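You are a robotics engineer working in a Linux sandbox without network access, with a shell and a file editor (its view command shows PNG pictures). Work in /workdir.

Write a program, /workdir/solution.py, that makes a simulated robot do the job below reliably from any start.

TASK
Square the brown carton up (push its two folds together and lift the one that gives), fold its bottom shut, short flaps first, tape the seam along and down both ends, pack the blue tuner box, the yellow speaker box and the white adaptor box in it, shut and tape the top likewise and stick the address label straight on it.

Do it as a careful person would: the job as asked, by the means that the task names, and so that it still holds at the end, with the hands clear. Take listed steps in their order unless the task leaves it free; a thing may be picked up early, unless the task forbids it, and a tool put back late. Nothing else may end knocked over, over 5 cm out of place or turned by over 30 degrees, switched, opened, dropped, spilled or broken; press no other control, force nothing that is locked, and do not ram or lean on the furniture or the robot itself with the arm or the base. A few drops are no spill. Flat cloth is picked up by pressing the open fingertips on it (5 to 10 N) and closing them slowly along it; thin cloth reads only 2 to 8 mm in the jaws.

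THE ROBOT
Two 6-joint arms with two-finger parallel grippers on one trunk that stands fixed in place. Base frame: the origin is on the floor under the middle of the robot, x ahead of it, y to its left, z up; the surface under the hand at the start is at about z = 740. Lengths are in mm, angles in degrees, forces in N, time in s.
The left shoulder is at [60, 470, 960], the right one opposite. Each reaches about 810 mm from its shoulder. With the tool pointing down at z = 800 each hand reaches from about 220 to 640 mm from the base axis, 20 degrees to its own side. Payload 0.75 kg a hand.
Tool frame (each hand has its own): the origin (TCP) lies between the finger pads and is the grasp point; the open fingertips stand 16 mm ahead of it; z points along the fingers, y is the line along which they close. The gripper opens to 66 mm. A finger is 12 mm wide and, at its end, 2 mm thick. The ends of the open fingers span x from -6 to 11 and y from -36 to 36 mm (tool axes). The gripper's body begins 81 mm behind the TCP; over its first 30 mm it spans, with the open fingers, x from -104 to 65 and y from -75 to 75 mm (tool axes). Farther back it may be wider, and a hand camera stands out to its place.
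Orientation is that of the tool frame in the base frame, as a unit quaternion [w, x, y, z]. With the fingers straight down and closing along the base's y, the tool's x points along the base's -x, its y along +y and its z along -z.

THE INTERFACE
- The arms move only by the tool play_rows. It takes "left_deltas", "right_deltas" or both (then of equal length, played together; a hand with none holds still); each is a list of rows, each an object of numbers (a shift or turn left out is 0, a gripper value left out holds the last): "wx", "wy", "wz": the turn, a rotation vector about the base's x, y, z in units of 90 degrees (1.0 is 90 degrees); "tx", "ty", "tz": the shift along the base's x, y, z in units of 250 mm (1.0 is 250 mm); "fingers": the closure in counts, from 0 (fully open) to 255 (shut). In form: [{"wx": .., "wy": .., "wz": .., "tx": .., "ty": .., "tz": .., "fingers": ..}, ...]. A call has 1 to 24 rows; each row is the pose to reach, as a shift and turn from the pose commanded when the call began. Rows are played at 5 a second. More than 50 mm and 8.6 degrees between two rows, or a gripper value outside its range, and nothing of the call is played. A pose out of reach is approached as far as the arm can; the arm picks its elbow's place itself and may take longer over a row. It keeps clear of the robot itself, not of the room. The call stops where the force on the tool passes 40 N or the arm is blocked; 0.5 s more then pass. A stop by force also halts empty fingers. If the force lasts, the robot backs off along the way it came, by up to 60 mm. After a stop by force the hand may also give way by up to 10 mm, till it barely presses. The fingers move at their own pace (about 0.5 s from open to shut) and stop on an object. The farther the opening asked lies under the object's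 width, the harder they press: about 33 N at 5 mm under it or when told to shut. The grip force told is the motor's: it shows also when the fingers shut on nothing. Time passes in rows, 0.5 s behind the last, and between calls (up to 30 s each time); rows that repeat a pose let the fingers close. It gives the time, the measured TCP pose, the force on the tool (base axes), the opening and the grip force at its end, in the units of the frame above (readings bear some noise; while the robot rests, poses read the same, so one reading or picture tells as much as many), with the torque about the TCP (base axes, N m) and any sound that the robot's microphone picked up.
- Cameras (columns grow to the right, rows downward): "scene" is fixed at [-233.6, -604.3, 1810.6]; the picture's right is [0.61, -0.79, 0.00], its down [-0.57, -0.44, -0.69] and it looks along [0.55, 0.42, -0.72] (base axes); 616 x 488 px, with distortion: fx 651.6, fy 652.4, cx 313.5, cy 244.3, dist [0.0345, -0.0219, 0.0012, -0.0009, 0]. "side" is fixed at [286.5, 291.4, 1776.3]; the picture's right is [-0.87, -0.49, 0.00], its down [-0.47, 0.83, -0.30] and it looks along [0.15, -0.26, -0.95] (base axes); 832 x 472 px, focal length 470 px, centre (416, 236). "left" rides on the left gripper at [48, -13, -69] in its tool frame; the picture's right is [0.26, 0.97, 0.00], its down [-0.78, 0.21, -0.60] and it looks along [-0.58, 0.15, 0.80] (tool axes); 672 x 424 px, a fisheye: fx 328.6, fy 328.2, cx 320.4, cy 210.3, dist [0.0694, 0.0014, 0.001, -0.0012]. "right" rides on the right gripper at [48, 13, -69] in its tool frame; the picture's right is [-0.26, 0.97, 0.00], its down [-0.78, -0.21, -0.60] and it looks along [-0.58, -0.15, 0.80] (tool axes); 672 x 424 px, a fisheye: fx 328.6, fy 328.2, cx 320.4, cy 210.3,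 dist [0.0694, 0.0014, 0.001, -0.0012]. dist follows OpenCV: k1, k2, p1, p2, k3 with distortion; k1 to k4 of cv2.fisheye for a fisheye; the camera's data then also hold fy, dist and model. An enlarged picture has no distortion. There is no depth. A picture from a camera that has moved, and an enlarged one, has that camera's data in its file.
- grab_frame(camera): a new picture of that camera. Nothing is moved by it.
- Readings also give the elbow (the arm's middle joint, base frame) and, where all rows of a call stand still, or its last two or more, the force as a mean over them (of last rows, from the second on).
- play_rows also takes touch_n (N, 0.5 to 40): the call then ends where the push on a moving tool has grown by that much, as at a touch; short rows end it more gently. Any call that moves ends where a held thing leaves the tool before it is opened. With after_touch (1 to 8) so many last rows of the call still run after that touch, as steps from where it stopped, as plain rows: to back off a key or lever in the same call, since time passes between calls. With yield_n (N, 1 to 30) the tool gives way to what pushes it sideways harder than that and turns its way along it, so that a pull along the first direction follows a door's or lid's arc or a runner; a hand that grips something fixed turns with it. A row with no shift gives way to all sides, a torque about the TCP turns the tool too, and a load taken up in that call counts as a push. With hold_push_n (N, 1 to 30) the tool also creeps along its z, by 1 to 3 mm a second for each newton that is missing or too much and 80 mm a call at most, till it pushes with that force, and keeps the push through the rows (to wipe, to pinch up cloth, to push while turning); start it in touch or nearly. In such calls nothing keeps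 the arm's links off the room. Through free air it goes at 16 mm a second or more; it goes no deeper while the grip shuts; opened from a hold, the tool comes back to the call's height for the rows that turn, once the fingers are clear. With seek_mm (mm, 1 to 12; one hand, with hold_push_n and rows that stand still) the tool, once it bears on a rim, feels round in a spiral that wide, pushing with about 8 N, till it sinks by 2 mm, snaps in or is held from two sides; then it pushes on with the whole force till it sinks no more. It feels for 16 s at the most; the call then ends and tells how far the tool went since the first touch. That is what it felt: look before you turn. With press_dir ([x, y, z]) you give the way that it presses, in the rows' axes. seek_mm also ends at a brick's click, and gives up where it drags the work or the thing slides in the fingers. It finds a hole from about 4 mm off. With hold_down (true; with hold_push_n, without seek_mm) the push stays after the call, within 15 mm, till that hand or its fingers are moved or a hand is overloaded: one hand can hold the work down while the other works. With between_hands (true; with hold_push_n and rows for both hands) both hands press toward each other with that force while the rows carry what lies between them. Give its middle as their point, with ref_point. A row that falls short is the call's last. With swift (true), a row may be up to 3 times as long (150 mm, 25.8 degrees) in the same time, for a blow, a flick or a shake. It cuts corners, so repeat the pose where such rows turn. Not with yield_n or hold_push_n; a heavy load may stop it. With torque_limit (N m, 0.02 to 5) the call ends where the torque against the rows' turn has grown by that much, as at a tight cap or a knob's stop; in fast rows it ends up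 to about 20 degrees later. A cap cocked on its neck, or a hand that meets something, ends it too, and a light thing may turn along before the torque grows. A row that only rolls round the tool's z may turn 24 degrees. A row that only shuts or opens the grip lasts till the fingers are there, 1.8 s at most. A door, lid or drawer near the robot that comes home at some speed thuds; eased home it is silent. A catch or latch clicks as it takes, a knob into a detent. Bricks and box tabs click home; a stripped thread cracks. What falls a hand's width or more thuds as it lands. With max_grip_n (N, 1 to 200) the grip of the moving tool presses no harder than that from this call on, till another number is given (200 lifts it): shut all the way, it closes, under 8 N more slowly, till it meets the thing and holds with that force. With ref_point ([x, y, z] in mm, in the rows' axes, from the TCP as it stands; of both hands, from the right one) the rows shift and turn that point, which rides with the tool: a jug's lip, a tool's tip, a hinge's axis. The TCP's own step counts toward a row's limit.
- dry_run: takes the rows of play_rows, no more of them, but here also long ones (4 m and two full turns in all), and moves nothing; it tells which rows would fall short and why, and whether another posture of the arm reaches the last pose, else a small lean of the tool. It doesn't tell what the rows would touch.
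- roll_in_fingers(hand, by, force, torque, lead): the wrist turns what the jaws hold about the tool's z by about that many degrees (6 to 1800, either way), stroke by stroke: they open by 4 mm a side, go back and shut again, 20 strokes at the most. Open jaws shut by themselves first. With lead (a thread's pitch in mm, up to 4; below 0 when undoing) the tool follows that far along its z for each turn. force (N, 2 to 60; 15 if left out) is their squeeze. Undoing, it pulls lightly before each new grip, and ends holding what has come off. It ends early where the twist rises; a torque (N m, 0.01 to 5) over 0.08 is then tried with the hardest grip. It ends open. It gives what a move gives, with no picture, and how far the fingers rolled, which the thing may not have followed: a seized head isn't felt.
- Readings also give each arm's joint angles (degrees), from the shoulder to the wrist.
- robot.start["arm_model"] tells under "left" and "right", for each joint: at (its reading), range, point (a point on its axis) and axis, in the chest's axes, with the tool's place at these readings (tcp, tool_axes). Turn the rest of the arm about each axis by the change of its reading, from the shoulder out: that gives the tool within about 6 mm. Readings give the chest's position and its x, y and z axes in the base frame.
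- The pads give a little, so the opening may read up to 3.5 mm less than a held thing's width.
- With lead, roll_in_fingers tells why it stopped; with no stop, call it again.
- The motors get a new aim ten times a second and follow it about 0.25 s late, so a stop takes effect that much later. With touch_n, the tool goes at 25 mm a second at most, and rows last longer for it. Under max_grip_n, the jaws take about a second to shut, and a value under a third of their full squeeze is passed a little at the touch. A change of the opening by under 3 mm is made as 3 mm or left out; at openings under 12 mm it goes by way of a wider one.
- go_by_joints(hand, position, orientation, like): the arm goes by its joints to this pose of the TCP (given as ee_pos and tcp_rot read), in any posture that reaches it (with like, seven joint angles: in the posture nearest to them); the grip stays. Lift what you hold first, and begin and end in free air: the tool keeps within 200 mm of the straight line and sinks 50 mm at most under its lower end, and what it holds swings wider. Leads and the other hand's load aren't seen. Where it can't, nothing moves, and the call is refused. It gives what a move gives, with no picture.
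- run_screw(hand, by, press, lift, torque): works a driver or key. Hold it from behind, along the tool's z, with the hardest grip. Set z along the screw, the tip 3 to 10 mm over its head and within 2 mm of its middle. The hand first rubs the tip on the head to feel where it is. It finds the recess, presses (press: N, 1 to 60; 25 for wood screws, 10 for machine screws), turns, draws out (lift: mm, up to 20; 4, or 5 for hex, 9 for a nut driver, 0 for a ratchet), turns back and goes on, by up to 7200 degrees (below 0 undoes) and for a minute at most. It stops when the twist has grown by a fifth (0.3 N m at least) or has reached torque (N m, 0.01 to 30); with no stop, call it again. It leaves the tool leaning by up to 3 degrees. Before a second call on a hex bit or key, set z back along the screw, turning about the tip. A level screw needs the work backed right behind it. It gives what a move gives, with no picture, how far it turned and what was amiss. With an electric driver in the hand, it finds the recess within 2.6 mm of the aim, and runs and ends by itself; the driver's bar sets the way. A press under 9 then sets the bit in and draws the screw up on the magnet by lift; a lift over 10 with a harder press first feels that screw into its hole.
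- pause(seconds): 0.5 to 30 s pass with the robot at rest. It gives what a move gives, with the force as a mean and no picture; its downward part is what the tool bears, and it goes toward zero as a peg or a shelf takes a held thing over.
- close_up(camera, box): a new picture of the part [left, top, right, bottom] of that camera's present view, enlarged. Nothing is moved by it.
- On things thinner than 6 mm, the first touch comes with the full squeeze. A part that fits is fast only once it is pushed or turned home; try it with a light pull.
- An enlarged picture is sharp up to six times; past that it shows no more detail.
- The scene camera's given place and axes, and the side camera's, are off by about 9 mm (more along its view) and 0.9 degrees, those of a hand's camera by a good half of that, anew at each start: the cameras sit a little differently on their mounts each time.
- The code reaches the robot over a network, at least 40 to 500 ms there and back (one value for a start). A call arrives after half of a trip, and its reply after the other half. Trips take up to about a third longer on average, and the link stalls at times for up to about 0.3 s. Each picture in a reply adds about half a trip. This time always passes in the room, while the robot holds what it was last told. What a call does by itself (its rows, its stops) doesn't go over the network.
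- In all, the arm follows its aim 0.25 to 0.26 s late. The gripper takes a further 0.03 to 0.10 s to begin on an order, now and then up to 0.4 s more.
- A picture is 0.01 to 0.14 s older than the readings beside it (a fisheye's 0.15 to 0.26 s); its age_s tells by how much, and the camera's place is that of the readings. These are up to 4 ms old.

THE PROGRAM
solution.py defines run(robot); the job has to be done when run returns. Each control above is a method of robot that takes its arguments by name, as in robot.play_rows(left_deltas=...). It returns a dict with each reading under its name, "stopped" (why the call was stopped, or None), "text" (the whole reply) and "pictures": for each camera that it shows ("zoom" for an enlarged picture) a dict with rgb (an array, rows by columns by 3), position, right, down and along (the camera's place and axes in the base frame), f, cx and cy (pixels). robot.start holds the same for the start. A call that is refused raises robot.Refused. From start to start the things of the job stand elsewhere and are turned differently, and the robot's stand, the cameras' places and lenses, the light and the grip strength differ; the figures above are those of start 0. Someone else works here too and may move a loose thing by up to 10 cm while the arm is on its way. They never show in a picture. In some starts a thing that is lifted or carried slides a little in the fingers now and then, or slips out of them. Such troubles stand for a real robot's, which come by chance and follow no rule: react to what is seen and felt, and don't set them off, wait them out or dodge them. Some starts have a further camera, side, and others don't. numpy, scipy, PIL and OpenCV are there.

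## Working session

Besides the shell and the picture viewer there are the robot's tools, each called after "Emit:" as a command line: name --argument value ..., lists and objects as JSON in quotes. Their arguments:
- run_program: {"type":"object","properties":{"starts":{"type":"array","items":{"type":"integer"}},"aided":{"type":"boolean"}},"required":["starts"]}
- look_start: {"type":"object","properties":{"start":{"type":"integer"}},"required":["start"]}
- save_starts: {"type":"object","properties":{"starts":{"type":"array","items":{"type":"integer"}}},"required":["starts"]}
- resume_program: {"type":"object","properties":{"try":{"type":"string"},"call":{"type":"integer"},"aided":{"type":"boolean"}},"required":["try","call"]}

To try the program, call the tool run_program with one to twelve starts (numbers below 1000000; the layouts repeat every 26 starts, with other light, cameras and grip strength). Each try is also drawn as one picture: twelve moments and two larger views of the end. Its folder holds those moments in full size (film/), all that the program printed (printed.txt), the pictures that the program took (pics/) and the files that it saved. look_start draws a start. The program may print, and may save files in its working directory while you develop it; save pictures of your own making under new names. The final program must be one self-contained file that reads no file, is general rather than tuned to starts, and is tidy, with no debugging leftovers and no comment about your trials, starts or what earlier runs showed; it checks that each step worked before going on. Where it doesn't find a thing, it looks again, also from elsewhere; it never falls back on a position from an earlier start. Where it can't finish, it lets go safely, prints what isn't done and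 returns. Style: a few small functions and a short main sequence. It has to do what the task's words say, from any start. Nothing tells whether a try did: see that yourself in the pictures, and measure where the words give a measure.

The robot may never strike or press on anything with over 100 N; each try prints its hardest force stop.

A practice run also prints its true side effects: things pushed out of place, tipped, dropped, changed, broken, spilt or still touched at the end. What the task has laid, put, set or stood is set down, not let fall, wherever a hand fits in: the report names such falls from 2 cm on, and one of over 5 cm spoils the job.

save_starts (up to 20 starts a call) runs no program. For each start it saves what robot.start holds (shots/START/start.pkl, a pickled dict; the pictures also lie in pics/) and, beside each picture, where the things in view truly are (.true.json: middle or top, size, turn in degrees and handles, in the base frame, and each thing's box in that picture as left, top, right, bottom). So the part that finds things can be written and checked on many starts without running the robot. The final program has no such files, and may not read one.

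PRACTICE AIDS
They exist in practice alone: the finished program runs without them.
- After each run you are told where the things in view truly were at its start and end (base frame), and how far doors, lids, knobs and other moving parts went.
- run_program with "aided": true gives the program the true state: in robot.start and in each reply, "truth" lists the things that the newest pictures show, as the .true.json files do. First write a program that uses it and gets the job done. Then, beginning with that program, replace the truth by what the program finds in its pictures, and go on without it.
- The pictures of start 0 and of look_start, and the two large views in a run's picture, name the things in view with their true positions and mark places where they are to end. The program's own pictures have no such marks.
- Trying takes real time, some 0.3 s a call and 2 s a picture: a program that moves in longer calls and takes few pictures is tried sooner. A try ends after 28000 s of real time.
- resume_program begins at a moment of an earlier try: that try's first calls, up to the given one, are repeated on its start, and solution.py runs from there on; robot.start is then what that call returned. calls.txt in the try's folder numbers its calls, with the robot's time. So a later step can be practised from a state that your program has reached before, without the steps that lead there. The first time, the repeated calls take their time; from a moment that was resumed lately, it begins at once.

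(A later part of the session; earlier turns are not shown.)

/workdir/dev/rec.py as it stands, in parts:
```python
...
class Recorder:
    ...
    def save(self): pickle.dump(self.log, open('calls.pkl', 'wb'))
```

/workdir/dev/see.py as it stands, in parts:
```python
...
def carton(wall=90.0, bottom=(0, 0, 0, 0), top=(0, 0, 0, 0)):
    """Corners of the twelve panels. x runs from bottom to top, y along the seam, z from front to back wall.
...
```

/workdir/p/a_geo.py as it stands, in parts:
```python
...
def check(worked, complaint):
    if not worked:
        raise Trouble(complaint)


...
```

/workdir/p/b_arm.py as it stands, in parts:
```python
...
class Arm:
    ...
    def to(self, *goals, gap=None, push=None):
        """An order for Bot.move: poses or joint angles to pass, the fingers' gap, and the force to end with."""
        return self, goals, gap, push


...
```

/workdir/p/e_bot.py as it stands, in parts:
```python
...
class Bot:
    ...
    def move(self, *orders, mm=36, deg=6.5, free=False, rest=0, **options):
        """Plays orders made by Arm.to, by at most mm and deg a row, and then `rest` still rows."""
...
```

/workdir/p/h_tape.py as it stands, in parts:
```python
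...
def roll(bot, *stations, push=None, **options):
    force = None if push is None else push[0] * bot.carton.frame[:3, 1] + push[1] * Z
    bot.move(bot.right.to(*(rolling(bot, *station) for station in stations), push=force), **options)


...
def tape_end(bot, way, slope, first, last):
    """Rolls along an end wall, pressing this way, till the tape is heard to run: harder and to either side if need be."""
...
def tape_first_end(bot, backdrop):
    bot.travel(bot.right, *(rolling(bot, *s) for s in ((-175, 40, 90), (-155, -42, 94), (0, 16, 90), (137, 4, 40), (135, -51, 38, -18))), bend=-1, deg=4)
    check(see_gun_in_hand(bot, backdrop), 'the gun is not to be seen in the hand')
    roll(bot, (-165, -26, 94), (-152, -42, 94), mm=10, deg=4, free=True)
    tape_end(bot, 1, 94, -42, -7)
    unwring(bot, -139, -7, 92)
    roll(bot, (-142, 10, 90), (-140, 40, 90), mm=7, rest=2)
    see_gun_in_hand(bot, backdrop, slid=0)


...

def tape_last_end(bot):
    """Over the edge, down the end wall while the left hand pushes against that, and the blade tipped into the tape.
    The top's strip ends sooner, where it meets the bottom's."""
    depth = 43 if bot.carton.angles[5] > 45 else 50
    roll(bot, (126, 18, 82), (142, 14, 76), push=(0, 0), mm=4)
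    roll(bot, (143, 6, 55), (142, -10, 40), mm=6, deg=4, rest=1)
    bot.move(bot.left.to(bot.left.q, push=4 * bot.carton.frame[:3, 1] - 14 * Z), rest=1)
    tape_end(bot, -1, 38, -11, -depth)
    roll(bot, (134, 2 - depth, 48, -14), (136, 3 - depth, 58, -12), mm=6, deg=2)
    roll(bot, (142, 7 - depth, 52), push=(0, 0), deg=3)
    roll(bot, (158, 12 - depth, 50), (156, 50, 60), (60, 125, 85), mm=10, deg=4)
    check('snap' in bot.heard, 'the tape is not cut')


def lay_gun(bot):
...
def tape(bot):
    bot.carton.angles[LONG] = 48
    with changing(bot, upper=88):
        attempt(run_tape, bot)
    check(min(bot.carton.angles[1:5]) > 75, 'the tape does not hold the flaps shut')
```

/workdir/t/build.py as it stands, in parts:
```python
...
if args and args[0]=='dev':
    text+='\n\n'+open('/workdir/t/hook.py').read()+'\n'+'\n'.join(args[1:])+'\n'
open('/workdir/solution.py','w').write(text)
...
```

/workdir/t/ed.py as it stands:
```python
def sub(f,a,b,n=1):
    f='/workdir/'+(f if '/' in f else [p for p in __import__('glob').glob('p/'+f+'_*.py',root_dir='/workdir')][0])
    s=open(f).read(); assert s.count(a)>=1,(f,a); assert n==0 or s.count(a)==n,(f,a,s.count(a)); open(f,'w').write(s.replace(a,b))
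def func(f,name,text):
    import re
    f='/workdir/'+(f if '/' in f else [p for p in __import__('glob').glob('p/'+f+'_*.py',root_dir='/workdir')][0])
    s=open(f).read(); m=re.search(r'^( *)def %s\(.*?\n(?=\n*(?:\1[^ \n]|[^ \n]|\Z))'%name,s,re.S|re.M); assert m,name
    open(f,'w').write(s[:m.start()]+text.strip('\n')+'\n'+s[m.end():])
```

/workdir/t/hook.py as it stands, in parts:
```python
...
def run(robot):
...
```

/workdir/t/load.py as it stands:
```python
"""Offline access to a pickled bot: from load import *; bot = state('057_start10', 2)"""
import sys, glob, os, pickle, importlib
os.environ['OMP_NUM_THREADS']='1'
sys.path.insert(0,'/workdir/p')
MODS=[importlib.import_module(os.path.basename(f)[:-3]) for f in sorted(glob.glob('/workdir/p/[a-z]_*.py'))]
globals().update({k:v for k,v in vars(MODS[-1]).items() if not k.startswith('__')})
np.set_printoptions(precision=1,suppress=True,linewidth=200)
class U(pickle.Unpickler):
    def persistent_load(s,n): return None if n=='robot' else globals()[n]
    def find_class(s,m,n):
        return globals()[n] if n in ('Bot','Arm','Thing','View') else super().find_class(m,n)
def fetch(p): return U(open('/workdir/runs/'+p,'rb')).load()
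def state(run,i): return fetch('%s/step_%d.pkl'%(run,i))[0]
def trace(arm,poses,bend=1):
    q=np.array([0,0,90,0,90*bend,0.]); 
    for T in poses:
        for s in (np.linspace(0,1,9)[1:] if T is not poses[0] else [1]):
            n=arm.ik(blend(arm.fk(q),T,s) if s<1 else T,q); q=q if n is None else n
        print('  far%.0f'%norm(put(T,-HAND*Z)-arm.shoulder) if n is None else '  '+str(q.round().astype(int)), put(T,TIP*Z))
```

```bash
cd /workdir; python3 t/tabs2.py 085_start57 085_start77 085_start71 085_start73; python3 -c "
from PIL import Image
im=Image.open('/tmp/m.png'); w,h=im.size
o=Image.new('RGB',(4*330,360))
for i in range(4): o.paste(im.crop((i*328+50,0,i*328+160,120)).resize((330,360),Image.BICUBIC),(i*330,0))
o.save('/tmp/m.png')"; for s in 77; do echo; awk '/^== 6/,/^== 7/' runs/085_start$s/log.txt | grep -E "tape_last_end|tape_end|unwring|FELT|GUN|roller in" | tail -22 | cut -c1-190; done
```

```text
  #197 t514 unwring/roll r tip[560 -123 1117] e[-1 2 3][0 0 0] gap21.8/21 q[25 18 100 -42 -46 38]  
GUN #201 run_tape/tape_first_end tcp in gun [-56.7 -12.8  -2.4] droop -6.0 twist -1.1 roller [194.7  35.6 -25.5] (est [196.4  35.  -23.6])
    roller in carton [   2.2 -139.2   40.3] True 0.53 est droop -7.4 tcp [-58.8 -17.    4.4]
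FELT [-0.6 -0.   0.1]
FELT [ 1.3 -0.  -0.2]
  #212 t550 tape_last_end/roll r tip[287 72 1148] e[0 0 1][0 1 0] gap22.1/22 q[74 9 106 30 -36 -41]  
  #213 t554 tape_last_end/roll r tip[229 114 1121] e[0 0 0][0 1 0] gap22.1/21 q[82 15 102 38 -40 -68]  
  #214 t557 tape_last_end/roll r tip[192 140 1076] e[-1 0 0][0 1 0] gap22.1/21 q[87 22 100 40 -44 -82]  
  #215 t559 run_tape/tape_last_end l tip[427 30 936] e[0 -1 5][-1 1 1] gap0.0/15 q[33 32 83 64 59 -101] P[-3 2 -14]  
  #216 t560 tape_end/roll r tip[184 142 1072] e[0 1 2][1 1 0] gap22.1/21 q[88 23 99 40 -45 -85]  
  #217 t561 tape_end/roll r tip[198 135 1072] e[6 -1 2][0 1 -1] gap23.1/22 q[86 22 101 39 -45 -87] P[3 -2 0]  
  #218 t564 tape_end/roll r tip[199 134 1071] e[7 -2 1][1 1 0] gap26.4/21 q[86 22 101 39 -45 -97] P[4 -3 0]  
  #219 t567 tape_end/roll r tip[198 134 1031] e[7 -2 0][0 1 0] gap28.1/21 q[86 26 103 35 -50 -96] P[5 -4 0] rip 
  #220 t569 unwring/roll r tip[189 143 1031] e[0 0 0][0 1 0] gap28.1/21 q[87 27 101 37 -49 -80]  
  #221 t572 tape_end/roll r tip[180 144 1075] e[-1 0 1][0 1 0] gap28.1/21 q[88 23 99 42 -45 -87]  
  #222 t573 tape_end/roll r tip[196 137 1073] e[8 -2 -1][0 0 -1] gap28.1/21 q[87 22 100 40 -44 -89] P[3 -2 0]  
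  #223 t576 tape_end/roll r tip[199 136 1074] e[11 -3 0][0 1 -1] gap28.1/21 q[86 22 100 40 -44 -102] P[4 -3 0]  
  #224 t579 tape_end/roll r tip[194 137 1036] e[7 -2 1][1 2 0] gap28.7/21 q[87 26 102 37 -49 -101] P[5 -4 0] rip,rip 
  #225 t583 tape_last_end/roll r tip[252 102 1078] e[12 -4 1][-1 -2 -1] gap28.7/21 q[79 18 106 32 -46 -72] P[5 -4 0] snap 
  #226 t585 tape_last_end/roll r tip[218 122 1071] e[0 1 -1][0 1 0] gap26.4/20 q[84 21 103 35 -47 -66]  
  #227 t590 tape_last_end/roll r tip[258 94 1193] e[1 0 0][0 0 0] gap25.1/18 q[78 8 97 44 -30 -68]  
  #228 t594 tape_last_end/roll r tip[380 6 1265] e[0 1 0][0 0 0] gap22.8/18 q[57 0 94 13 -12 -18]  
```

View /tmp/m.png

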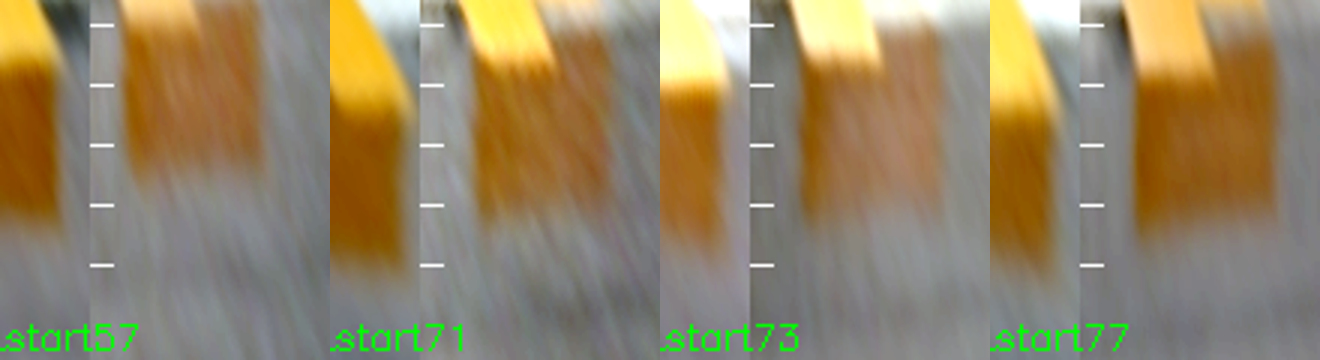

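```bash
cd /workdir; python3 - <<'E'
import sys; sys.path.insert(0,'/workdir/t')
from ed import *
func('h','tape_last_end','''def tape_last_end(bot):
    """Over the edge, down the end wall while the left hand pushes against that, and the blade tipped into the tape.
    A carton that gives way lets the roller ride high, so it goes farther down unless a long tab has been heard to run."""
    roll(bot, (126, 18, 82), (142, 14, 76), push=(0, 0), mm=4)
    roll(bot, (143, 6, 55), (142, -10, 40), mm=6, deg=4, rest=1)
    bot.move(bot.left.to(bot.left.q, push=4 * bot.carton.frame[:3, 1] - 14 * Z), rest=1)
    tape_end(bot, -1, 38, -11, -41)
    depth = 41 if bot.heard.count('rip') > 2 else 51
    roll(bot, (136, -depth, 38, -18), mm=3.5, rest=1)
    roll(bot, (134, 2 - depth, 48, -14), (136, 3 - depth, 58, -12), mm=6, deg=2)
    roll(bot, (142, 7 - depth, 52), push=(0, 0), deg=3)
    roll(bot, (158, 12 - depth, 50), (156, 50, 60), (60, 125, 85), mm=10, deg=4)
    check('snap' in bot.heard, 'the tape is not cut')
''')
sub('h','(-155, -42, 94)','(-155, -46, 94)')
sub('h','(-152, -42, 94)','(-152, -46, 94)')
sub('h','tape_end(bot, 1, 94, -42, -7)','tape_end(bot, 1, 94, -46, -7)')
E
python3 t/build.py dev TRIES=4; timeout 550 python3 t/fake.py -q 10 19 8 9 2 17 15 0 2>&1 | tail; cat t/build.py
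```

```text
2004 lines
10 lane 117.0 calls 436 t 1307 cpu 10
19 lane 105.0 calls 435 t 1305 cpu 10
 8 lane 61.0 calls 431 t 1292 cpu 11
 9 lane 58.0 calls 431 t 1288 cpu 11
 2 lane 45.0 calls 430 t 1282 cpu 11
17 lane -118.0 calls 433 t 1297 cpu 10
15 lane -108.0 calls 435 t 1305 cpu 10
 0 lane -98.0 calls 436 t 1312 cpu 11
#!/usr/bin/env python3
"""build.py [dev] [NAME=VALUE ...] -> /workdir/solution.py (with dev: plus t/hook.py and these settings)"""
import sys, glob, re
text=''
for f in sorted(glob.glob('/workdir/p/[a-z]_*.py')):
    text+=re.sub(r'^from [a-z]_\w+ import \*\n','',open(f).read(),flags=re.M)
args=sys.argv[1:]
if args and args[0]=='dev':
    text+='\n\n'+open('/workdir/t/hook.py').read()+'\n'+'\n'.join(args[1:])+'\n'
open('/workdir/solution.py','w').write(text)
print(len(text.splitlines()),'lines')
```

```bash
cd /workdir; awk '/^== 10/,/^== 11/' runs/085_start71/log.txt | grep -B6 -A12 "RETRY" | cut -c1-200;  awk '/^== 6/,/^== 7/' runs/085_start72/log.txt | grep -B6 -A14 "RETRY" | cut -c1-200
```

```text
  #359 t863 take_box/grip l tip[469 425 765] e[-2 -2 -1][0 0 0] gap40.5/22 q[-7 30 109 36 46 -115]  
  #360 t867 pack_box/take_box l tip[471 425 833] e[1 -2 2][0 0 0] gap2.7/0 q[-7 22 107 31 55 -108]  STOP stopped in row 9 (left hand): the held thing left the tool; the commanded pose is now the measu
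  #361 t868 pack_box/withdraw l tip[471 425 833] e[0 0 1][0 0 0] gap40.0/0 q[-7 22 107 31 55 -108]  
  #362 t870 pack_box/withdraw l tip[473 435 862] e[2 0 7][0 -1 0] gap40.0/0 q[-8 18 105 29 59 -107]  
  #363 t871 pack_box/withdraw l tip[474 435 913] e[3 0 7][0 -1 0] gap40.0/0 q[-8 14 101 28 66 -103]  
  #364 t873 pack_box/withdraw l tip[473 437 963] e[3 1 7][0 -1 0] gap40.0/0 q[-8 10 96 26 74 -98]  
RETRY pack_box again: stopped in row 9 (left hand): the held thing left the tool; the commanded pose is now the measured one
  #365 t877 pack_box/travel l tip[402 455 977] e[3 1 8][1 0 0] gap66.0/0 q[-2 0 103 7 79 0]  
FIND #366 pack/pack_box yellow speaker box at [467 423 766] yaw -87.3 moved [-1 -30 0][0 0 -4] [] found 0.87 cpu 0.1 | true-est [-1 0 0] yaw 0.3 tilt 0
  #367 t882 take_box/travel l tip[464 423 829] e[-2 -1 -1][0 0 0] gap66.0/0 q[-6 23 106 30 57 -112]  
  #368 t883 pack_box/take_box l tip[469 413 803] e[1 1 1][0 0 0] gap66.0/0 q[-5 26 107 32 53 -113]  
FIND #369 take_box/confirm yellow speaker box at [467 427 766] yaw -87.0 moved [0 4 0][0 0 0] [] found 0.65 0.59 0.61 cpu 0.2 | true-est [-1 -4 0] yaw 0.0 tilt 0
  #370 t886 pack_box/take_box l tip[469 395 766] e[1 0 0][0 0 0] gap66.0/0 q[-2 31 107 36 47 -116]  
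  #371 t888 take_box/grip l tip[468 394 765] e[0 0 -1][0 0 0] gap40.5/22 q[-2 31 108 35 47 -115]  
  #372 t889 take_box/grip l tip[468 395 765] e[0 0 -1][0 0 0] gap40.5/22 q[-2 31 108 35 47 -115]  
  #373 t892 pack_box/take_box l tip[469 394 832] e[1 -1 0][0 0 0] gap40.5/22 q[-2 23 106 31 56 -108]  
  #374 t896 pack_box/travel l tip[400 388 1216] e[-1 -1 2][0 0 0] gap40.5/22 q[0 -32 105 26 56 -95]  
  #375 t901 pack_box/travel l tip[380 517 1181] e[0 0 4][0 -1 0] gap40.5/21 q[0 -32 105 -15 65 36]  
  #376 t905 pack_box/travel l tip[478 301 1138] e[-1 1 -1][0 0 0] gap40.5/22 q[32 -4 85 -23 68 63]  
  #178 t421 run_tape/take_gun r tip[412 -405 783] e[-1 0 -3][0 0 0] gap21.8/33 q[10 20 118 0 43 -170]  
  #179 t423 run_tape/take_gun r tip[415 -406 861] e[2 -1 -195][0 -1 0] gap0.0/25 q[10 10 114 0 55 -169]  STOP stopped in row 6 (right hand): the held thing left the tool; the commanded pose is now the
  #180 t425 run_tape/withdraw r tip[416 -406 862] e[1 0 1][0 0 0] gap0.0/25 q[10 10 114 0 55 -169]  
  #181 t426 run_tape/withdraw r tip[419 -405 891] e[4 1 5][0 -1 0] gap0.0/24 q[10 7 112 0 60 -169]  
  #182 t428 run_tape/withdraw r tip[418 -405 940] e[3 1 5][0 -1 0] gap0.0/25 q[10 3 106 0 69 -170]  
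  #183 t429 run_tape/withdraw r tip[418 -405 990] e[4 1 4][0 -1 0] gap0.0/25 q[10 1 100 0 78 -170]  
RETRY run_tape again: stopped in row 6 (right hand): the held thing left the tool; the commanded pose is now the measured one
  #184 t430 tape/run_tape l tip[342 4 937] e[0 0 2][0 0 0] gap65.7/0 q[67 17 101 -45 31 65] P[0 0 -12]  
  #185 t436 see_carton/travel r tip[303 -201 1188] e[-2 -4 16][0 -1 0] gap66.0/0 q[41 1 61 11 109 -10]  
FIND #186 see_shut/see_carton carton at [399 -30 877] yaw 55.2 moved [0 0 0][0 0 0] [88 88 88 88 88 0] found 0.92 0.64 cpu 0.8 | true-est [0 -3 -1] rot [-0.1 -0.1  0.1] res 1 wall [88] b:86 95 86 95 t
  #187 t440 take_gun/travel r tip[405 -388 959] e[6 4 -11][0 2 0] gap66.0/0 q[13 5 101 1 80 -1]  
FIND #188 run_tape/take_gun tape gun at [438 -394 777] yaw -6.9 moved [-28 -5 0][0 0 -7] [] found 0.76 cpu 0.2 | true-est [-3 -3 0] yaw -0.1 tilt 0
  #189 t443 take_gun/travel r tip[402 -397 893] e[1 1 -5][-1 0 0] gap51.8/0 q[12 6 112 -1 63 -90]  
  #190 t447 take_gun/travel r tip[393 -404 841] e[2 2 -5][-1 -1 0] gap51.8/0 q[12 9 120 -1 50 -161]  
FIND #191 take_gun/confirm tape gun at [437 -396 777] yaw -6.9 moved [0 -1 0][0 0 0] [] found 0.83 cpu 0.1 | true-est [-2 -1 0] yaw -0.1 tilt 0
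  #192 t449 run_tape/take_gun r tip[392 -405 796] e[1 1 -5][0 -1 0] gap51.8/0 q[11 15 123 -1 42 -161]  
  #193 t450 run_tape/take_gun r tip[391 -405 755] e[0 1 -2][0 0 0] gap51.8/0 q[11 21 124 0 35 -162]  
  #194 t452 take_gun/grip r tip[390 -406 754] e[0 0 -2][0 0 0] gap21.8/33 q[11 22 124 0 35 -162]  
  #195 t454 run_tape/take_gun r tip[391 -406 783] e[1 0 -3][0 0 0] gap21.8/32 q[11 17 123 0 40 -162]  
  #196 t458 run_tape/take_gun r tip[392 -406 1052] e[1 0 -4][0 0 0] gap21.8/33 q[11 -4 93 0 91 -162]  
  #197 t462 run_tape/take_gun r tip[349 -416 1050] e[1 1 -3][0 0 -1] gap21.8/34 q[11 -18 108 0 83 -73]  
```

Emit:
run_program --starts '[68,75,77,57,78,79,80,81,82,83,84,85]' --aided true

```text
start 68: the program ran to its end; ended at 1445 s after 583 calls; force stops 0; side effects: none; picture: runs/086_start68/film.png
truly, at the start (base frame, mm): brown carton middle [463.0, -40.0, 743.0], turned -78.0 degrees; blue tuner box middle [580.0, 267.0, 768.0], turned -86.0 degrees; brown carton inside top [420.0, -49.0, 830.0], turned -78.0 degrees; yellow speaker box middle [485.0, 267.0, 766.0], turned -89.0 degrees; white adaptor box middle [385.0, 266.0, 772.0], turned -93.0 degrees; address label middle [569.0, -408.0, 823.0], turned -95.0 degrees; order board middle [475.0, 267.0, 744.0], turned -90.0 degrees; brown carton front bottom flap middle [371.0, -59.0, 743.0], turned to -0.0 degrees (shut 90.0, open 0.0); brown carton left bottom flap middle [368.0, -24.0, 750.0], turned to 0.0 degrees (shut 90.0, open 0.0); brown carton left wall middle [456.0, -6.0, 749.0], turned to 2.0 degrees (shut 90.0, open 0.0); brown carton back bottom flap middle [406.0, -226.0, 754.0], turned to 0.0 degrees (shut 90.0, open 0.0); brown carton left top flap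 middle [544.0, 12.0, 749.0], turned to 0.1 degrees (shut 90.0, open 0.0); brown carton back wall middle [498.0, -207.0, 753.0], turned to 178.0 degrees (shut 90.0, open 0.0); brown carton front top flap middle [555.0, -21.0, 742.0], turned to 0.2 degrees (shut 90.0, open 0.0); brown carton back top flap middle [589.0, -187.0, 753.0], turned to 0.0 degrees (shut 90.0, open 0.0)
truly, at the end (base frame, mm): brown carton middle [447.0, 42.0, 792.0], turned -34.0 degrees; blue tuner box middle [355.0, 0.0, 767.0], turned 56.0 degrees; brown carton inside top [398.0, -30.0, 748.0], turned -34.0 degrees; yellow speaker box middle [346.0, 7.0, 805.0], turned 55.0 degrees; white adaptor box middle [407.0, -38.0, 767.0], turned -122.0 degrees; address label middle [368.0, -71.0, 845.0], turned 57.0 degrees; brown carton right top flap middle [465.0, -77.0, 839.0], turned to 90.1 degrees (shut 90.0, open 0.0); brown carton right wall middle [501.0, -101.0, 792.0], turned to 87.8 degrees (shut 90.0, open 0.0); brown carton left top flap middle [336.0, 14.0, 839.0], turned to 89.9 degrees (shut 90.0, open 0.0); brown carton left wall middle [300.0, 37.0, 792.0], turned to 87.8 degrees (shut 90.0, open 0.0); brown carton back top flap middle [378.0, -70.0, 843.0], turned to 90.2 degrees (shut 90.0, open 0.0); label feeder middle [595.0, -411.0, 785.0], turned -95.0 degrees; brown carton back wall middle [354.0, -105.0, 792.0], turned to 92.2 degrees (shut 90.0, open 0.0); brown carton front top flap middle [423.0, 6.0, 843.0], turned to 90.2 degrees (shut 90.0, open 0.0); brown carton left bottom flap middle [336.0, 14.0, 745.0], turned to 89.7 degrees (shut 90.0, open 0.0); brown carton back bottom flap middle [378.0, -70.0, 742.0], turned to 90.0 degrees (shut 90.0, open 0.0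)
truly, parts that move: brown carton front bottom flap turns from 90 (shut) to 0 (open) degrees: -0 at the start, -2.6 to 90.5 on the way, 90 at the end; brown carton left bottom flap turns from 90 (shut) to 0 (open) degrees: 0 at the start, 0 to 166.9 on the way, 89.7 at the end; brown carton left wall turns from 90 (shut) to 0 (open) degrees: 2 at the start, 2 to 135 on the way, 87.8 at the end; brown carton back bottom flap turns from 90 (shut) to 0 (open) degrees: 0 at the start, -10.5 to 90.4 on the way, 90 at the end; brown carton left top flap turns from 90 (shut) to 0 (open) degrees: 0.1 at the start, -1.2 to 101.1 on the way, 89.9 at the end; brown carton back wall turns from 90 (shut) to 0 (open) degrees: 178 at the start, 45 to 178 on the way, 92.2 at the end; brown carton front top flap turns from 90 (shut) to 0 (open) degrees: 0.2 at the start, -1.5 to 90.3 on the way, 90.2 at the end; brown carton back top flap turns from 90 (shut) to 0 (open) degrees: 0 at the start, -1.9 to 90.3 on the way, 90.2 at the end

start 75: the program ran to its end; ended at 1275 s after 580 calls; force stops 0; side effects: none; picture: runs/086_start75/film.png
truly, at the start (base frame, mm): brown carton middle [423.0, 69.0, 742.0], turned -82.0 degrees; blue tuner box middle [584.0, 332.0, 768.0], turned -96.0 degrees; brown carton inside top [379.0, 63.0, 829.0], turned -82.0 degrees; yellow speaker box middle [491.0, 348.0, 766.0], turned -99.0 degrees; white adaptor box middle [392.0, 365.0, 772.0], turned -103.0 degrees; address label middle [532.0, -303.0, 823.0], turned -89.0 degrees; brown carton back bottom flap middle [355.0, -113.0, 753.0], turned to -0.6 degrees (shut 90.0, open 0.0); brown carton right bottom flap middle [364.0, -147.0, 746.0], turned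 to 0.9 degrees (shut 90.0, open 0.0); brown carton back wall middle [448.0, -99.0, 752.0], turned to 178.0 degrees (shut 90.0, open 0.0); brown carton front bottom flap middle [330.0, 55.0, 742.0], turned to -0.1 degrees (shut 90.0, open 0.0); brown carton left bottom flap middle [329.0, 91.0, 749.0], turned to 0.1 degrees (shut 90.0, open 0.0); brown carton back top flap middle [540.0, -86.0, 752.0], turned to 0.0 degrees (shut 90.0, open 0.0); brown carton left wall middle [418.0, 104.0, 749.0], turned to 2.0 degrees (shut 90.0, open 0.0); brown carton front top flap middle [516.0, 82.0, 742.0], turned to 0.3 degrees (shut 90.0, open 0.0); brown carton left top flap middle [507.0, 116.0, 748.0], turned to 0.1 degrees (shut 90.0, open 0.0); label feeder middle [558.0, -302.0, 785.0], turned -89.0 degrees
truly, at the end (base frame, mm): brown carton middle [446.0, 43.0, 792.0], turned -34.0 degrees; blue tuner box middle [354.0, 0.0, 767.0], turned -126.0 degrees; brown carton inside top [398.0, -29.0, 748.0], turned -34.0 degrees; yellow speaker box middle [346.0, 7.0, 805.0], turned -128.0 degrees; white adaptor box middle [408.0, -35.0, 767.0], turned -122.0 degrees; address label middle [371.0, -66.0, 845.0], turned 57.0 degrees; brown carton right top flap middle [466.0, -76.0, 839.0], turned to 90.1 degrees (shut 90.0, open 0.0); brown carton right wall middle [502.0, -98.0, 792.0], turned to 87.7 degrees (shut 90.0, open 0.0); label feeder middle [559.0, -302.0, 785.0], turned -89.0 degrees; brown carton back top flap middle [380.0, -69.0, 843.0], turned to 90.2 degrees (shut 90.0, open 0.0); brown carton left top flap middle [336.0, 14.0, 839.0], turned to 89.9 degrees (shut 90.0, open 0.0); brown carton left wall middle [299.0, 37.0, 792.0], turned to 87.7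 degrees (shut 90.0, open 0.0); brown carton front top flap middle [422.0, 7.0, 843.0], turned to 90.2 degrees (shut 90.0, open 0.0); brown carton back wall middle [356.0, -105.0, 792.0], turned to 92.3 degrees (shut 90.0, open 0.0); packing board middle [464.0, -359.0, 744.0], turned -89.0 degrees; brown carton back bottom flap middle [380.0, -69.0, 742.0], turned to 90.0 degrees (shut 90.0, open 0.0)
truly, parts that move: brown carton back bottom flap turns from 90 (shut) to 0 (open) degrees: -0.6 at the start, -11.2 to 90.4 on the way, 90 at the end; brown carton right bottom flap turns from 90 (shut) to 0 (open) degrees: 0.9 at the start, 0.8 to 165.3 on the way, 89.9 at the end; brown carton back wall turns from 90 (shut) to 0 (open) degrees: 178 at the start, 45 to 178 on the way, 92.3 at the end; brown carton front bottom flap turns from 90 (shut) to 0 (open) degrees: -0.1 at the start, -2.6 to 90.4 on the way, 90 at the end; brown carton left bottom flap turns from 90 (shut) to 0 (open) degrees: 0.1 at the start, 0.1 to 165.4 on the way, 89.7 at the end; brown carton back top flap turns from 90 (shut) to 0 (open) degrees: 0 at the start, -0.7 to 90.3 on the way, 90.2 at the end; brown carton left wall turns from 90 (shut) to 0 (open) degrees: 2 at the start, 2 to 135 on the way, 87.7 at the end; brown carton front top flap turns from 90 (shut) to 0 (open) degrees: 0.3 at the start, -0.9 to 90.3 on the way, 90.2 at the end

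start 77: the program ran to its end; ended at 1444 s after 564 calls; force stops 0; side effects: none; picture: runs/086_start77/film.png
truly, at the start (base frame, mm): brown carton middle [467.0, 75.0, 742.0], turned -90.0 degrees; blue tuner box middle [572.0, 330.0, 768.0], turned -86.0 degrees; brown carton inside top [422.0, 75.0, 829.0], turned -90.0 degrees; yellow speaker box middle [477.0, 330.0, 766.0], turned -90.0 degrees; white adaptor box middle [377.0, 330.0, 772.0], turned -93.0 degrees; address label middle [537.0, -315.0, 823.0], turned -90.0 degrees; brown carton back bottom flap middle [373.0, -95.0, 752.0], turned to 0.1 degrees (shut 90.0, open 0.0); order board middle [467.0, 330.0, 744.0], turned -90.0 degrees; brown carton right bottom flap middle [377.0, -130.0, 745.0], turned to -0.1 degrees (shut 90.0, open 0.0); brown carton back wall middle [467.0, -95.0, 752.0], turned to 178.0 degrees (shut 90.0, open 0.0); brown carton left bottom flap middle [377.0, 110.0, 749.0], turned to 0.1 degrees (shut 90.0, open 0.0); brown carton right wall middle [467.0, -130.0, 745.0], turned to 2.0 degrees (shut 90.0, open 0.0); brown carton front bottom flap middle [373.0, 75.0, 742.0], turned to -0.0 degrees (shut 90.0, open 0.0); brown carton left wall middle [467.0, 110.0, 749.0], turned to 2.0 degrees (shut 90.0, open 0.0); brown carton back top flap middle [561.0, -95.0, 752.0], turned to 0.1 degrees (shut 90.0, open 0.0); brown carton right top flap middle [557.0, -130.0, 745.0], turned to -0.1 degrees (shut 90.0, open 0.0)
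truly, at the end (base frame, mm): brown carton middle [449.0, 40.0, 792.0], turned -35.0 degrees; blue tuner box middle [359.0, -4.0, 767.0], turned 54.0 degrees; yellow speaker box middle [349.0, 5.0, 805.0], turned -127.0 degrees; white adaptor box middle [410.0, -38.0, 767.0], turned -122.0 degrees; address label middle [370.0, -68.0, 845.0], turned 56.0 degrees; brown carton right top flap middle [467.0, -79.0, 837.0], turned to 93.3 degrees (shut 90.0, open 0.0); brown carton right wall middle [503.0, -102.0, 792.0], turned to 87.7 degrees (shut 90.0, open 0.0); label feeder middle [563.0, -315.0, 785.0], turned -90.0 degrees; brown carton left top flap middle [339.0, 13.0, 839.0], turned to 89.9 degrees (shut 90.0, open 0.0); brown carton left wall middle [302.0, 36.0, 792.0], turned to 87.7 degrees (shut 90.0, open 0.0); brown carton back top flap middle [381.0, -71.0, 843.0], turned to 90.2 degrees (shut 90.0, open 0.0); brown carton front top flap middle [425.0, 5.0, 843.0], turned to 90.2 degrees (shut 90.0, open 0.0); brown carton back wall middle [356.0, -106.0, 792.0], turned to 92.3 degrees (shut 90.0, open 0.0); packing board middle [467.0, -370.0, 744.0], turned -90.0 degrees; brown carton left bottom flap middle [339.0, 13.0, 745.0], turned to 89.7 degrees (shut 90.0, open 0.0); brown carton back bottom flap middle [381.0, -71.0, 742.0], turned to 90.0 degrees (shut 90.0, open 0.0)
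truly, parts that move: brown carton back bottom flap turns from 90 (shut) to 0 (open) degrees: 0.1 at the start, -8.5 to 90.4 on the way, 90 at the end; brown carton right bottom flap turns from 90 (shut) to 0 (open) degrees: -0.1 at the start, -0.1 to 167.1 on the way, 89.9 at the end; brown carton back wall turns from 90 (shut) to 0 (open) degrees: 178 at the start, 45 to 178 on the way, 92.3 at the end; brown carton left bottom flap turns from 90 (shut) to 0 (open) degrees: 0.1 at the start, 0.1 to 167.3 on the way, 89.7 at the end; brown carton right wall turns from 90 (shut) to 0 (open) degrees: 2 at the start, 2 to 135 on the way, 87.7 at the end; brown carton front bottom flap turns from 90 (shut) to 0 (open) degrees: -0 at the start, -2.6 to 90.4 on the way, 90 at the end; brown carton left wall turns from 90 (shut) to 0 (open) degrees: 2 at the start, 2 to 135 on the way, 87.7 at the end; brown carton back top flap turns from 90 (shut) to 0 (open) degrees: 0.1 at the start, -1.8 to 90.3 on the way, 90.2 at the end

start 57: the program ran to its end; ended at 1383 s after 576 calls; force stops 0; side effects: none; picture: runs/086_start57/film.png
truly, at the start (base frame, mm): blue tuner box middle [480.0, 423.0, 768.0], turned 4.0 degrees; brown carton inside top [428.0, -32.0, 829.0], turned -101.0 degrees; yellow speaker box middle [482.0, 328.0, 766.0], turned 1.0 degrees; white adaptor box middle [483.0, 228.0, 772.0], turned -2.0 degrees; address label middle [597.0, -410.0, 823.0], turned -90.0 degrees; red tape gun middle [516.0, -537.0, 777.0], turned 0.0 degrees; blue lead plug middle [603.0, -758.0, 752.0], turned -4.0 degrees; grey lead plug middle [633.0, -703.0, 752.0], turned -2.0 degrees; packing board middle [527.0, -465.0, 744.0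], turned -90.0 degrees; brown carton left bottom flap middle [390.0, 11.0, 749.0], turned to 0.1 degrees (shut 90.0, open 0.0); white lead plug middle [646.0, -643.0, 752.0], turned 0.0 degrees; brown carton front bottom flap middle [380.0, -23.0, 742.0], turned to 0.1 degrees (shut 90.0, open 0.0); brown carton left wall middle [478.0, -7.0, 749.0], turned to 2.0 degrees (shut 90.0, open 0.0); order board middle [482.0, 318.0, 744.0], turned 1.0 degrees; label feeder middle [623.0, -410.0, 785.0], turned -90.0 degrees; grey lead middle [740.0, -703.0, 751.0]
truly, at the end (base frame, mm): brown carton middle [447.0, 30.0, 792.0], turned -34.0 degrees; blue tuner box middle [350.0, -12.0, 767.0], turned 56.0 degrees; brown carton inside top [398.0, -41.0, 748.0], turned -34.0 degrees; yellow speaker box middle [344.0, -7.0, 805.0], turned 55.0 degrees; white adaptor box middle [407.0, -47.0, 767.0], turned 57.0 degrees; address label middle [367.0, -80.0, 845.0], turned 57.0 degrees; brown carton right top flap middle [464.0, -88.0, 839.0], turned to 89.9 degrees (shut 90.0, open 0.0); brown carton right wall middle [500.0, -112.0, 792.0], turned to 88.5 degrees (shut 90.0, open 0.0); brown carton left top flap middle [335.0, 3.0, 839.0], turned to 89.9 degrees (shut 90.0, open 0.0); brown carton left wall middle [299.0, 26.0, 792.0], turned to 88.5 degrees (shut 90.0, open 0.0); brown carton back top flap middle [376.0, -80.0, 843.0], turned to 90.2 degrees (shut 90.0, open 0.0); label feeder middle [623.0, -410.0, 785.0], turned -90.0 degrees; brown carton front top flap middle [422.0, -5.0, 843.0], turned to 90.2 degrees (shut 90.0, open 0.0); brown carton back wall middle [352.0, -115.0, 792.0], turned to 91.5 degrees (shut 90.0, open 0.0); brown carton back bottom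 flap middle [376.0, -80.0, 742.0], turned to 90.0 degrees (shut 90.0, open 0.0); brown carton left bottom flap middle [335.0, 3.0, 745.0], turned to 89.7 degrees (shut 90.0, open 0.0)
truly, parts that move: brown carton left bottom flap turns from 90 (shut) to 0 (open) degrees: 0.1 at the start, -0.2 to 162.4 on the way, 89.7 at the end; brown carton front bottom flap turns from 90 (shut) to 0 (open) degrees: 0.1 at the start, -2.4 to 90.3 on the way, 90 at the end; brown carton left wall turns from 90 (shut) to 0 (open) degrees: 2 at the start, 2 to 135 on the way, 88.5 at the end; brown carton right bottom flap turns from 90 (shut) to 0 (open) degrees: -0 at the start, -0 to 165.5 on the way, 89.7 at the end; brown carton back bottom flap turns from 90 (shut) to 0 (open) degrees: 0 at the start, -8.6 to 90.3 on the way, 90 at the end; brown carton right wall turns from 90 (shut) to 0 (open) degrees: 2 at the start, 2 to 135 on the way, 88.5 at the end; brown carton back wall turns from 90 (shut) to 0 (open) degrees: 178 at the start, 45 to 178 on the way, 91.5 at the end; brown carton right top flap turns from 90 (shut) to 0 (open) degrees: 0.4 at the start, 0.4 to 159.6 on the way, 89.9 at the end

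start 78: the program ran to its end; ended at 1329 s after 576 calls; force stops 0; side effects: none; picture: runs/086_start78/film.png
truly, at the start (base frame, mm): brown carton middle [432.0, -25.0, 742.0], turned -88.0 degrees; blue tuner box middle [438.0, 407.0, 768.0], turned 5.0 degrees; brown carton inside top [387.0, -26.0, 829.0], turned -88.0 degrees; yellow speaker box middle [440.0, 312.0, 766.0], turned 1.0 degrees; white adaptor box middle [442.0, 212.0, 772.0], turned -2.0 degrees; address label middle [521.0, -403.0, 823.0], turned -89.0 degrees; order board middle [440.0, 302.0, 744.0], turned 1.0 degrees; brown carton left bottom flap middle [341.0, 8.0, 749.0], turned to 0.1 degrees (shut 90.0, open 0.0); brown carton left wall middle [431.0, 11.0, 749.0], turned to 2.0 degrees (shut 90.0, open 0.0); brown carton back bottom flap middle [343.0, -197.0, 752.0], turned to 0.1 degrees (shut 90.0, open 0.0); brown carton front bottom flap middle [338.0, -28.0, 742.0], turned to -0.0 degrees (shut 90.0, open 0.0); brown carton right bottom flap middle [348.0, -232.0, 745.0], turned to -0.1 degrees (shut 90.0, open 0.0); brown carton left top flap middle [521.0, 13.0, 749.0], turned to 0.1 degrees (shut 90.0, open 0.0); brown carton back wall middle [437.0, -194.0, 752.0], turned to 178.0 degrees (shut 90.0, open 0.0); brown carton front top flap middle [526.0, -22.0, 742.0], turned to -0.0 degrees (shut 90.0, open 0.0); brown carton right wall middle [438.0, -230.0, 745.0], turned to 2.0 degrees (shut 90.0, open 0.0)
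truly, at the end (base frame, mm): brown carton middle [450.0, 43.0, 792.0], turned -32.0 degrees; blue tuner box middle [360.0, -4.0, 767.0], turned 56.0 degrees; brown carton inside top [403.0, -30.0, 748.0], turned -32.0 degrees; yellow speaker box middle [352.0, 1.0, 805.0], turned 55.0 degrees; white adaptor box middle [414.0, -35.0, 767.0], turned 60.0 degrees; address label middle [376.0, -69.0, 845.0], turned 58.0 degrees; brown carton right top flap middle [472.0, -75.0, 837.0], turned to 93.1 degrees (shut 90.0, open 0.0); brown carton right wall middle [509.0, -97.0, 792.0], turned to 87.8 degrees (shut 90.0, open 0.0); brown carton left top flap middle [340.0, 12.0, 839.0], turned to 89.9 degrees (shut 90.0, open 0.0); brown carton left wall middle [303.0, 34.0, 792.0], turned to 87.8 degrees (shut 90.0, open 0.0); brown carton back top flap middle [385.0, -70.0, 843.0], turned to 90.2 degrees (shut 90.0, open 0.0); label feeder middle [548.0, -402.0, 785.0], turned -89.0 degrees; brown carton front top flap middle [427.0, 7.0, 843.0], turned to 90.2 degrees (shut 90.0, open 0.0); brown carton back wall middle [362.0, -106.0, 792.0], turned to 92.2 degrees (shut 90.0, open 0.0); brown carton left bottom flap middle [340.0, 12.0, 745.0], turned to 89.7 degrees (shut 90.0, open 0.0); brown carton back bottom flap middle [385.0, -70.0, 742.0], turned to 90.0 degrees (shut 90.0, open 0.0)
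truly, parts that move: brown carton left bottom flap turns from 90 (shut) to 0 (open) degrees: 0.1 at the start, -0 to 167.6 on the way, 89.7 at the end; brown carton left wall turns from 90 (shut) to 0 (open) degrees: 2 at the start, 2 to 135 on the way, 87.8 at the end; brown carton back bottom flap turns from 90 (shut) to 0 (open) degrees: 0.1 at the start, -9.3 to 90.4 on the way, 90 at the end; brown carton front bottom flap turns from 90 (shut) to 0 (open) degrees: -0 at the start, -2.5 to 90.4 on the way, 90 at the end; brown carton right bottom flap turns from 90 (shut) to 0 (open) degrees: -0.1 at the start, -0.1 to 168.7 on the way, 89.9 at the end; brown carton left top flap turns from 90 (shut) to 0 (open) degrees: 0.1 at the start, -1.1 to 100.3 on the way, 89.9 at the end; brown carton back wall turns from 90 (shut) to 0 (open) degrees: 178 at the start, 45 to 178 on the way, 92.2 at the end; brown carton front top flap turns from 90 (shut) to 0 (open) degrees: -0 at the start, -1.5 to 90.3 on the way, 90.2 at the end

start 79: the program ran to its end; ended at 1289 s after 589 calls; force stops 0; side effects: none; picture: runs/086_start79/film.png
truly, at the start (base frame, mm): brown carton middle [467.0, 125.0, 742.0], turned -90.0 degrees; blue tuner box middle [572.0, 380.0, 768.0], turned -87.0 degrees; brown carton inside top [422.0, 125.0, 829.0], turned -90.0 degrees; yellow speaker box middle [477.0, 380.0, 766.0], turned -90.0 degrees; white adaptor box middle [377.0, 380.0, 772.0], turned -93.0 degrees; address label middle [537.0, -265.0, 823.0], turned -90.0 degrees; brown carton back bottom flap middle [373.0, -45.0, 752.0], turned to 0.1 degrees (shut 90.0, open 0.0); brown carton back wall middle [467.0, -45.0, 752.0], turned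 to 178.0 degrees (shut 90.0, open 0.0); brown carton front bottom flap middle [373.0, 125.0, 742.0], turned to -0.0 degrees (shut 90.0, open 0.0); brown carton left bottom flap middle [377.0, 160.0, 749.0], turned to 0.1 degrees (shut 90.0, open 0.0); brown carton left wall middle [467.0, 160.0, 749.0], turned to 2.0 degrees (shut 90.0, open 0.0); brown carton back top flap middle [561.0, -45.0, 752.0], turned to 0.1 degrees (shut 90.0, open 0.0); brown carton front top flap middle [561.0, 125.0, 742.0], turned to -0.0 degrees (shut 90.0, open 0.0); brown carton left top flap middle [557.0, 160.0, 749.0], turned to 0.1 degrees (shut 90.0, open 0.0); order board middle [467.0, 380.0, 744.0], turned -90.0 degrees; label feeder middle [563.0, -265.0, 785.0], turned -90.0 degrees
truly, at the end (base frame, mm): brown carton middle [455.0, 37.0, 792.0], turned -35.0 degrees; blue tuner box middle [363.0, -4.0, 767.0], turned -127.0 degrees; yellow speaker box middle [353.0, 1.0, 805.0], turned 50.0 degrees; white adaptor box middle [414.0, -44.0, 767.0], turned -123.0 degrees; address label middle [377.0, -68.0, 845.0], turned 55.0 degrees; label feeder middle [564.0, -265.0, 785.0], turned -90.0 degrees; brown carton right top flap middle [471.0, -83.0, 839.0], turned to 89.9 degrees (shut 90.0, open 0.0); brown carton right wall middle [508.0, -106.0, 792.0], turned to 87.8 degrees (shut 90.0, open 0.0); brown carton back top flap middle [385.0, -74.0, 843.0], turned to 90.2 degrees (shut 90.0, open 0.0); brown carton left top flap middle [344.0, 10.0, 839.0], turned to 89.9 degrees (shut 90.0, open 0.0); packing board middle [468.0, -320.0, 744.0], turned -90.0 degrees; brown carton left wall middle [308.0, 33.0, 792.0], turned to 87.8 degrees (shut 90.0, open 0.0); red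 tape gun middle [462.0, -392.0, 777.0], turned -1.0 degrees; brown carton back wall middle [361.0, -109.0, 792.0], turned to 92.2 degrees (shut 90.0, open 0.0); brown carton front top flap middle [430.0, 1.0, 843.0], turned to 90.2 degrees (shut 90.0, open 0.0); brown carton back bottom flap middle [385.0, -74.0, 742.0], turned to 90.0 degrees (shut 90.0, open 0.0)
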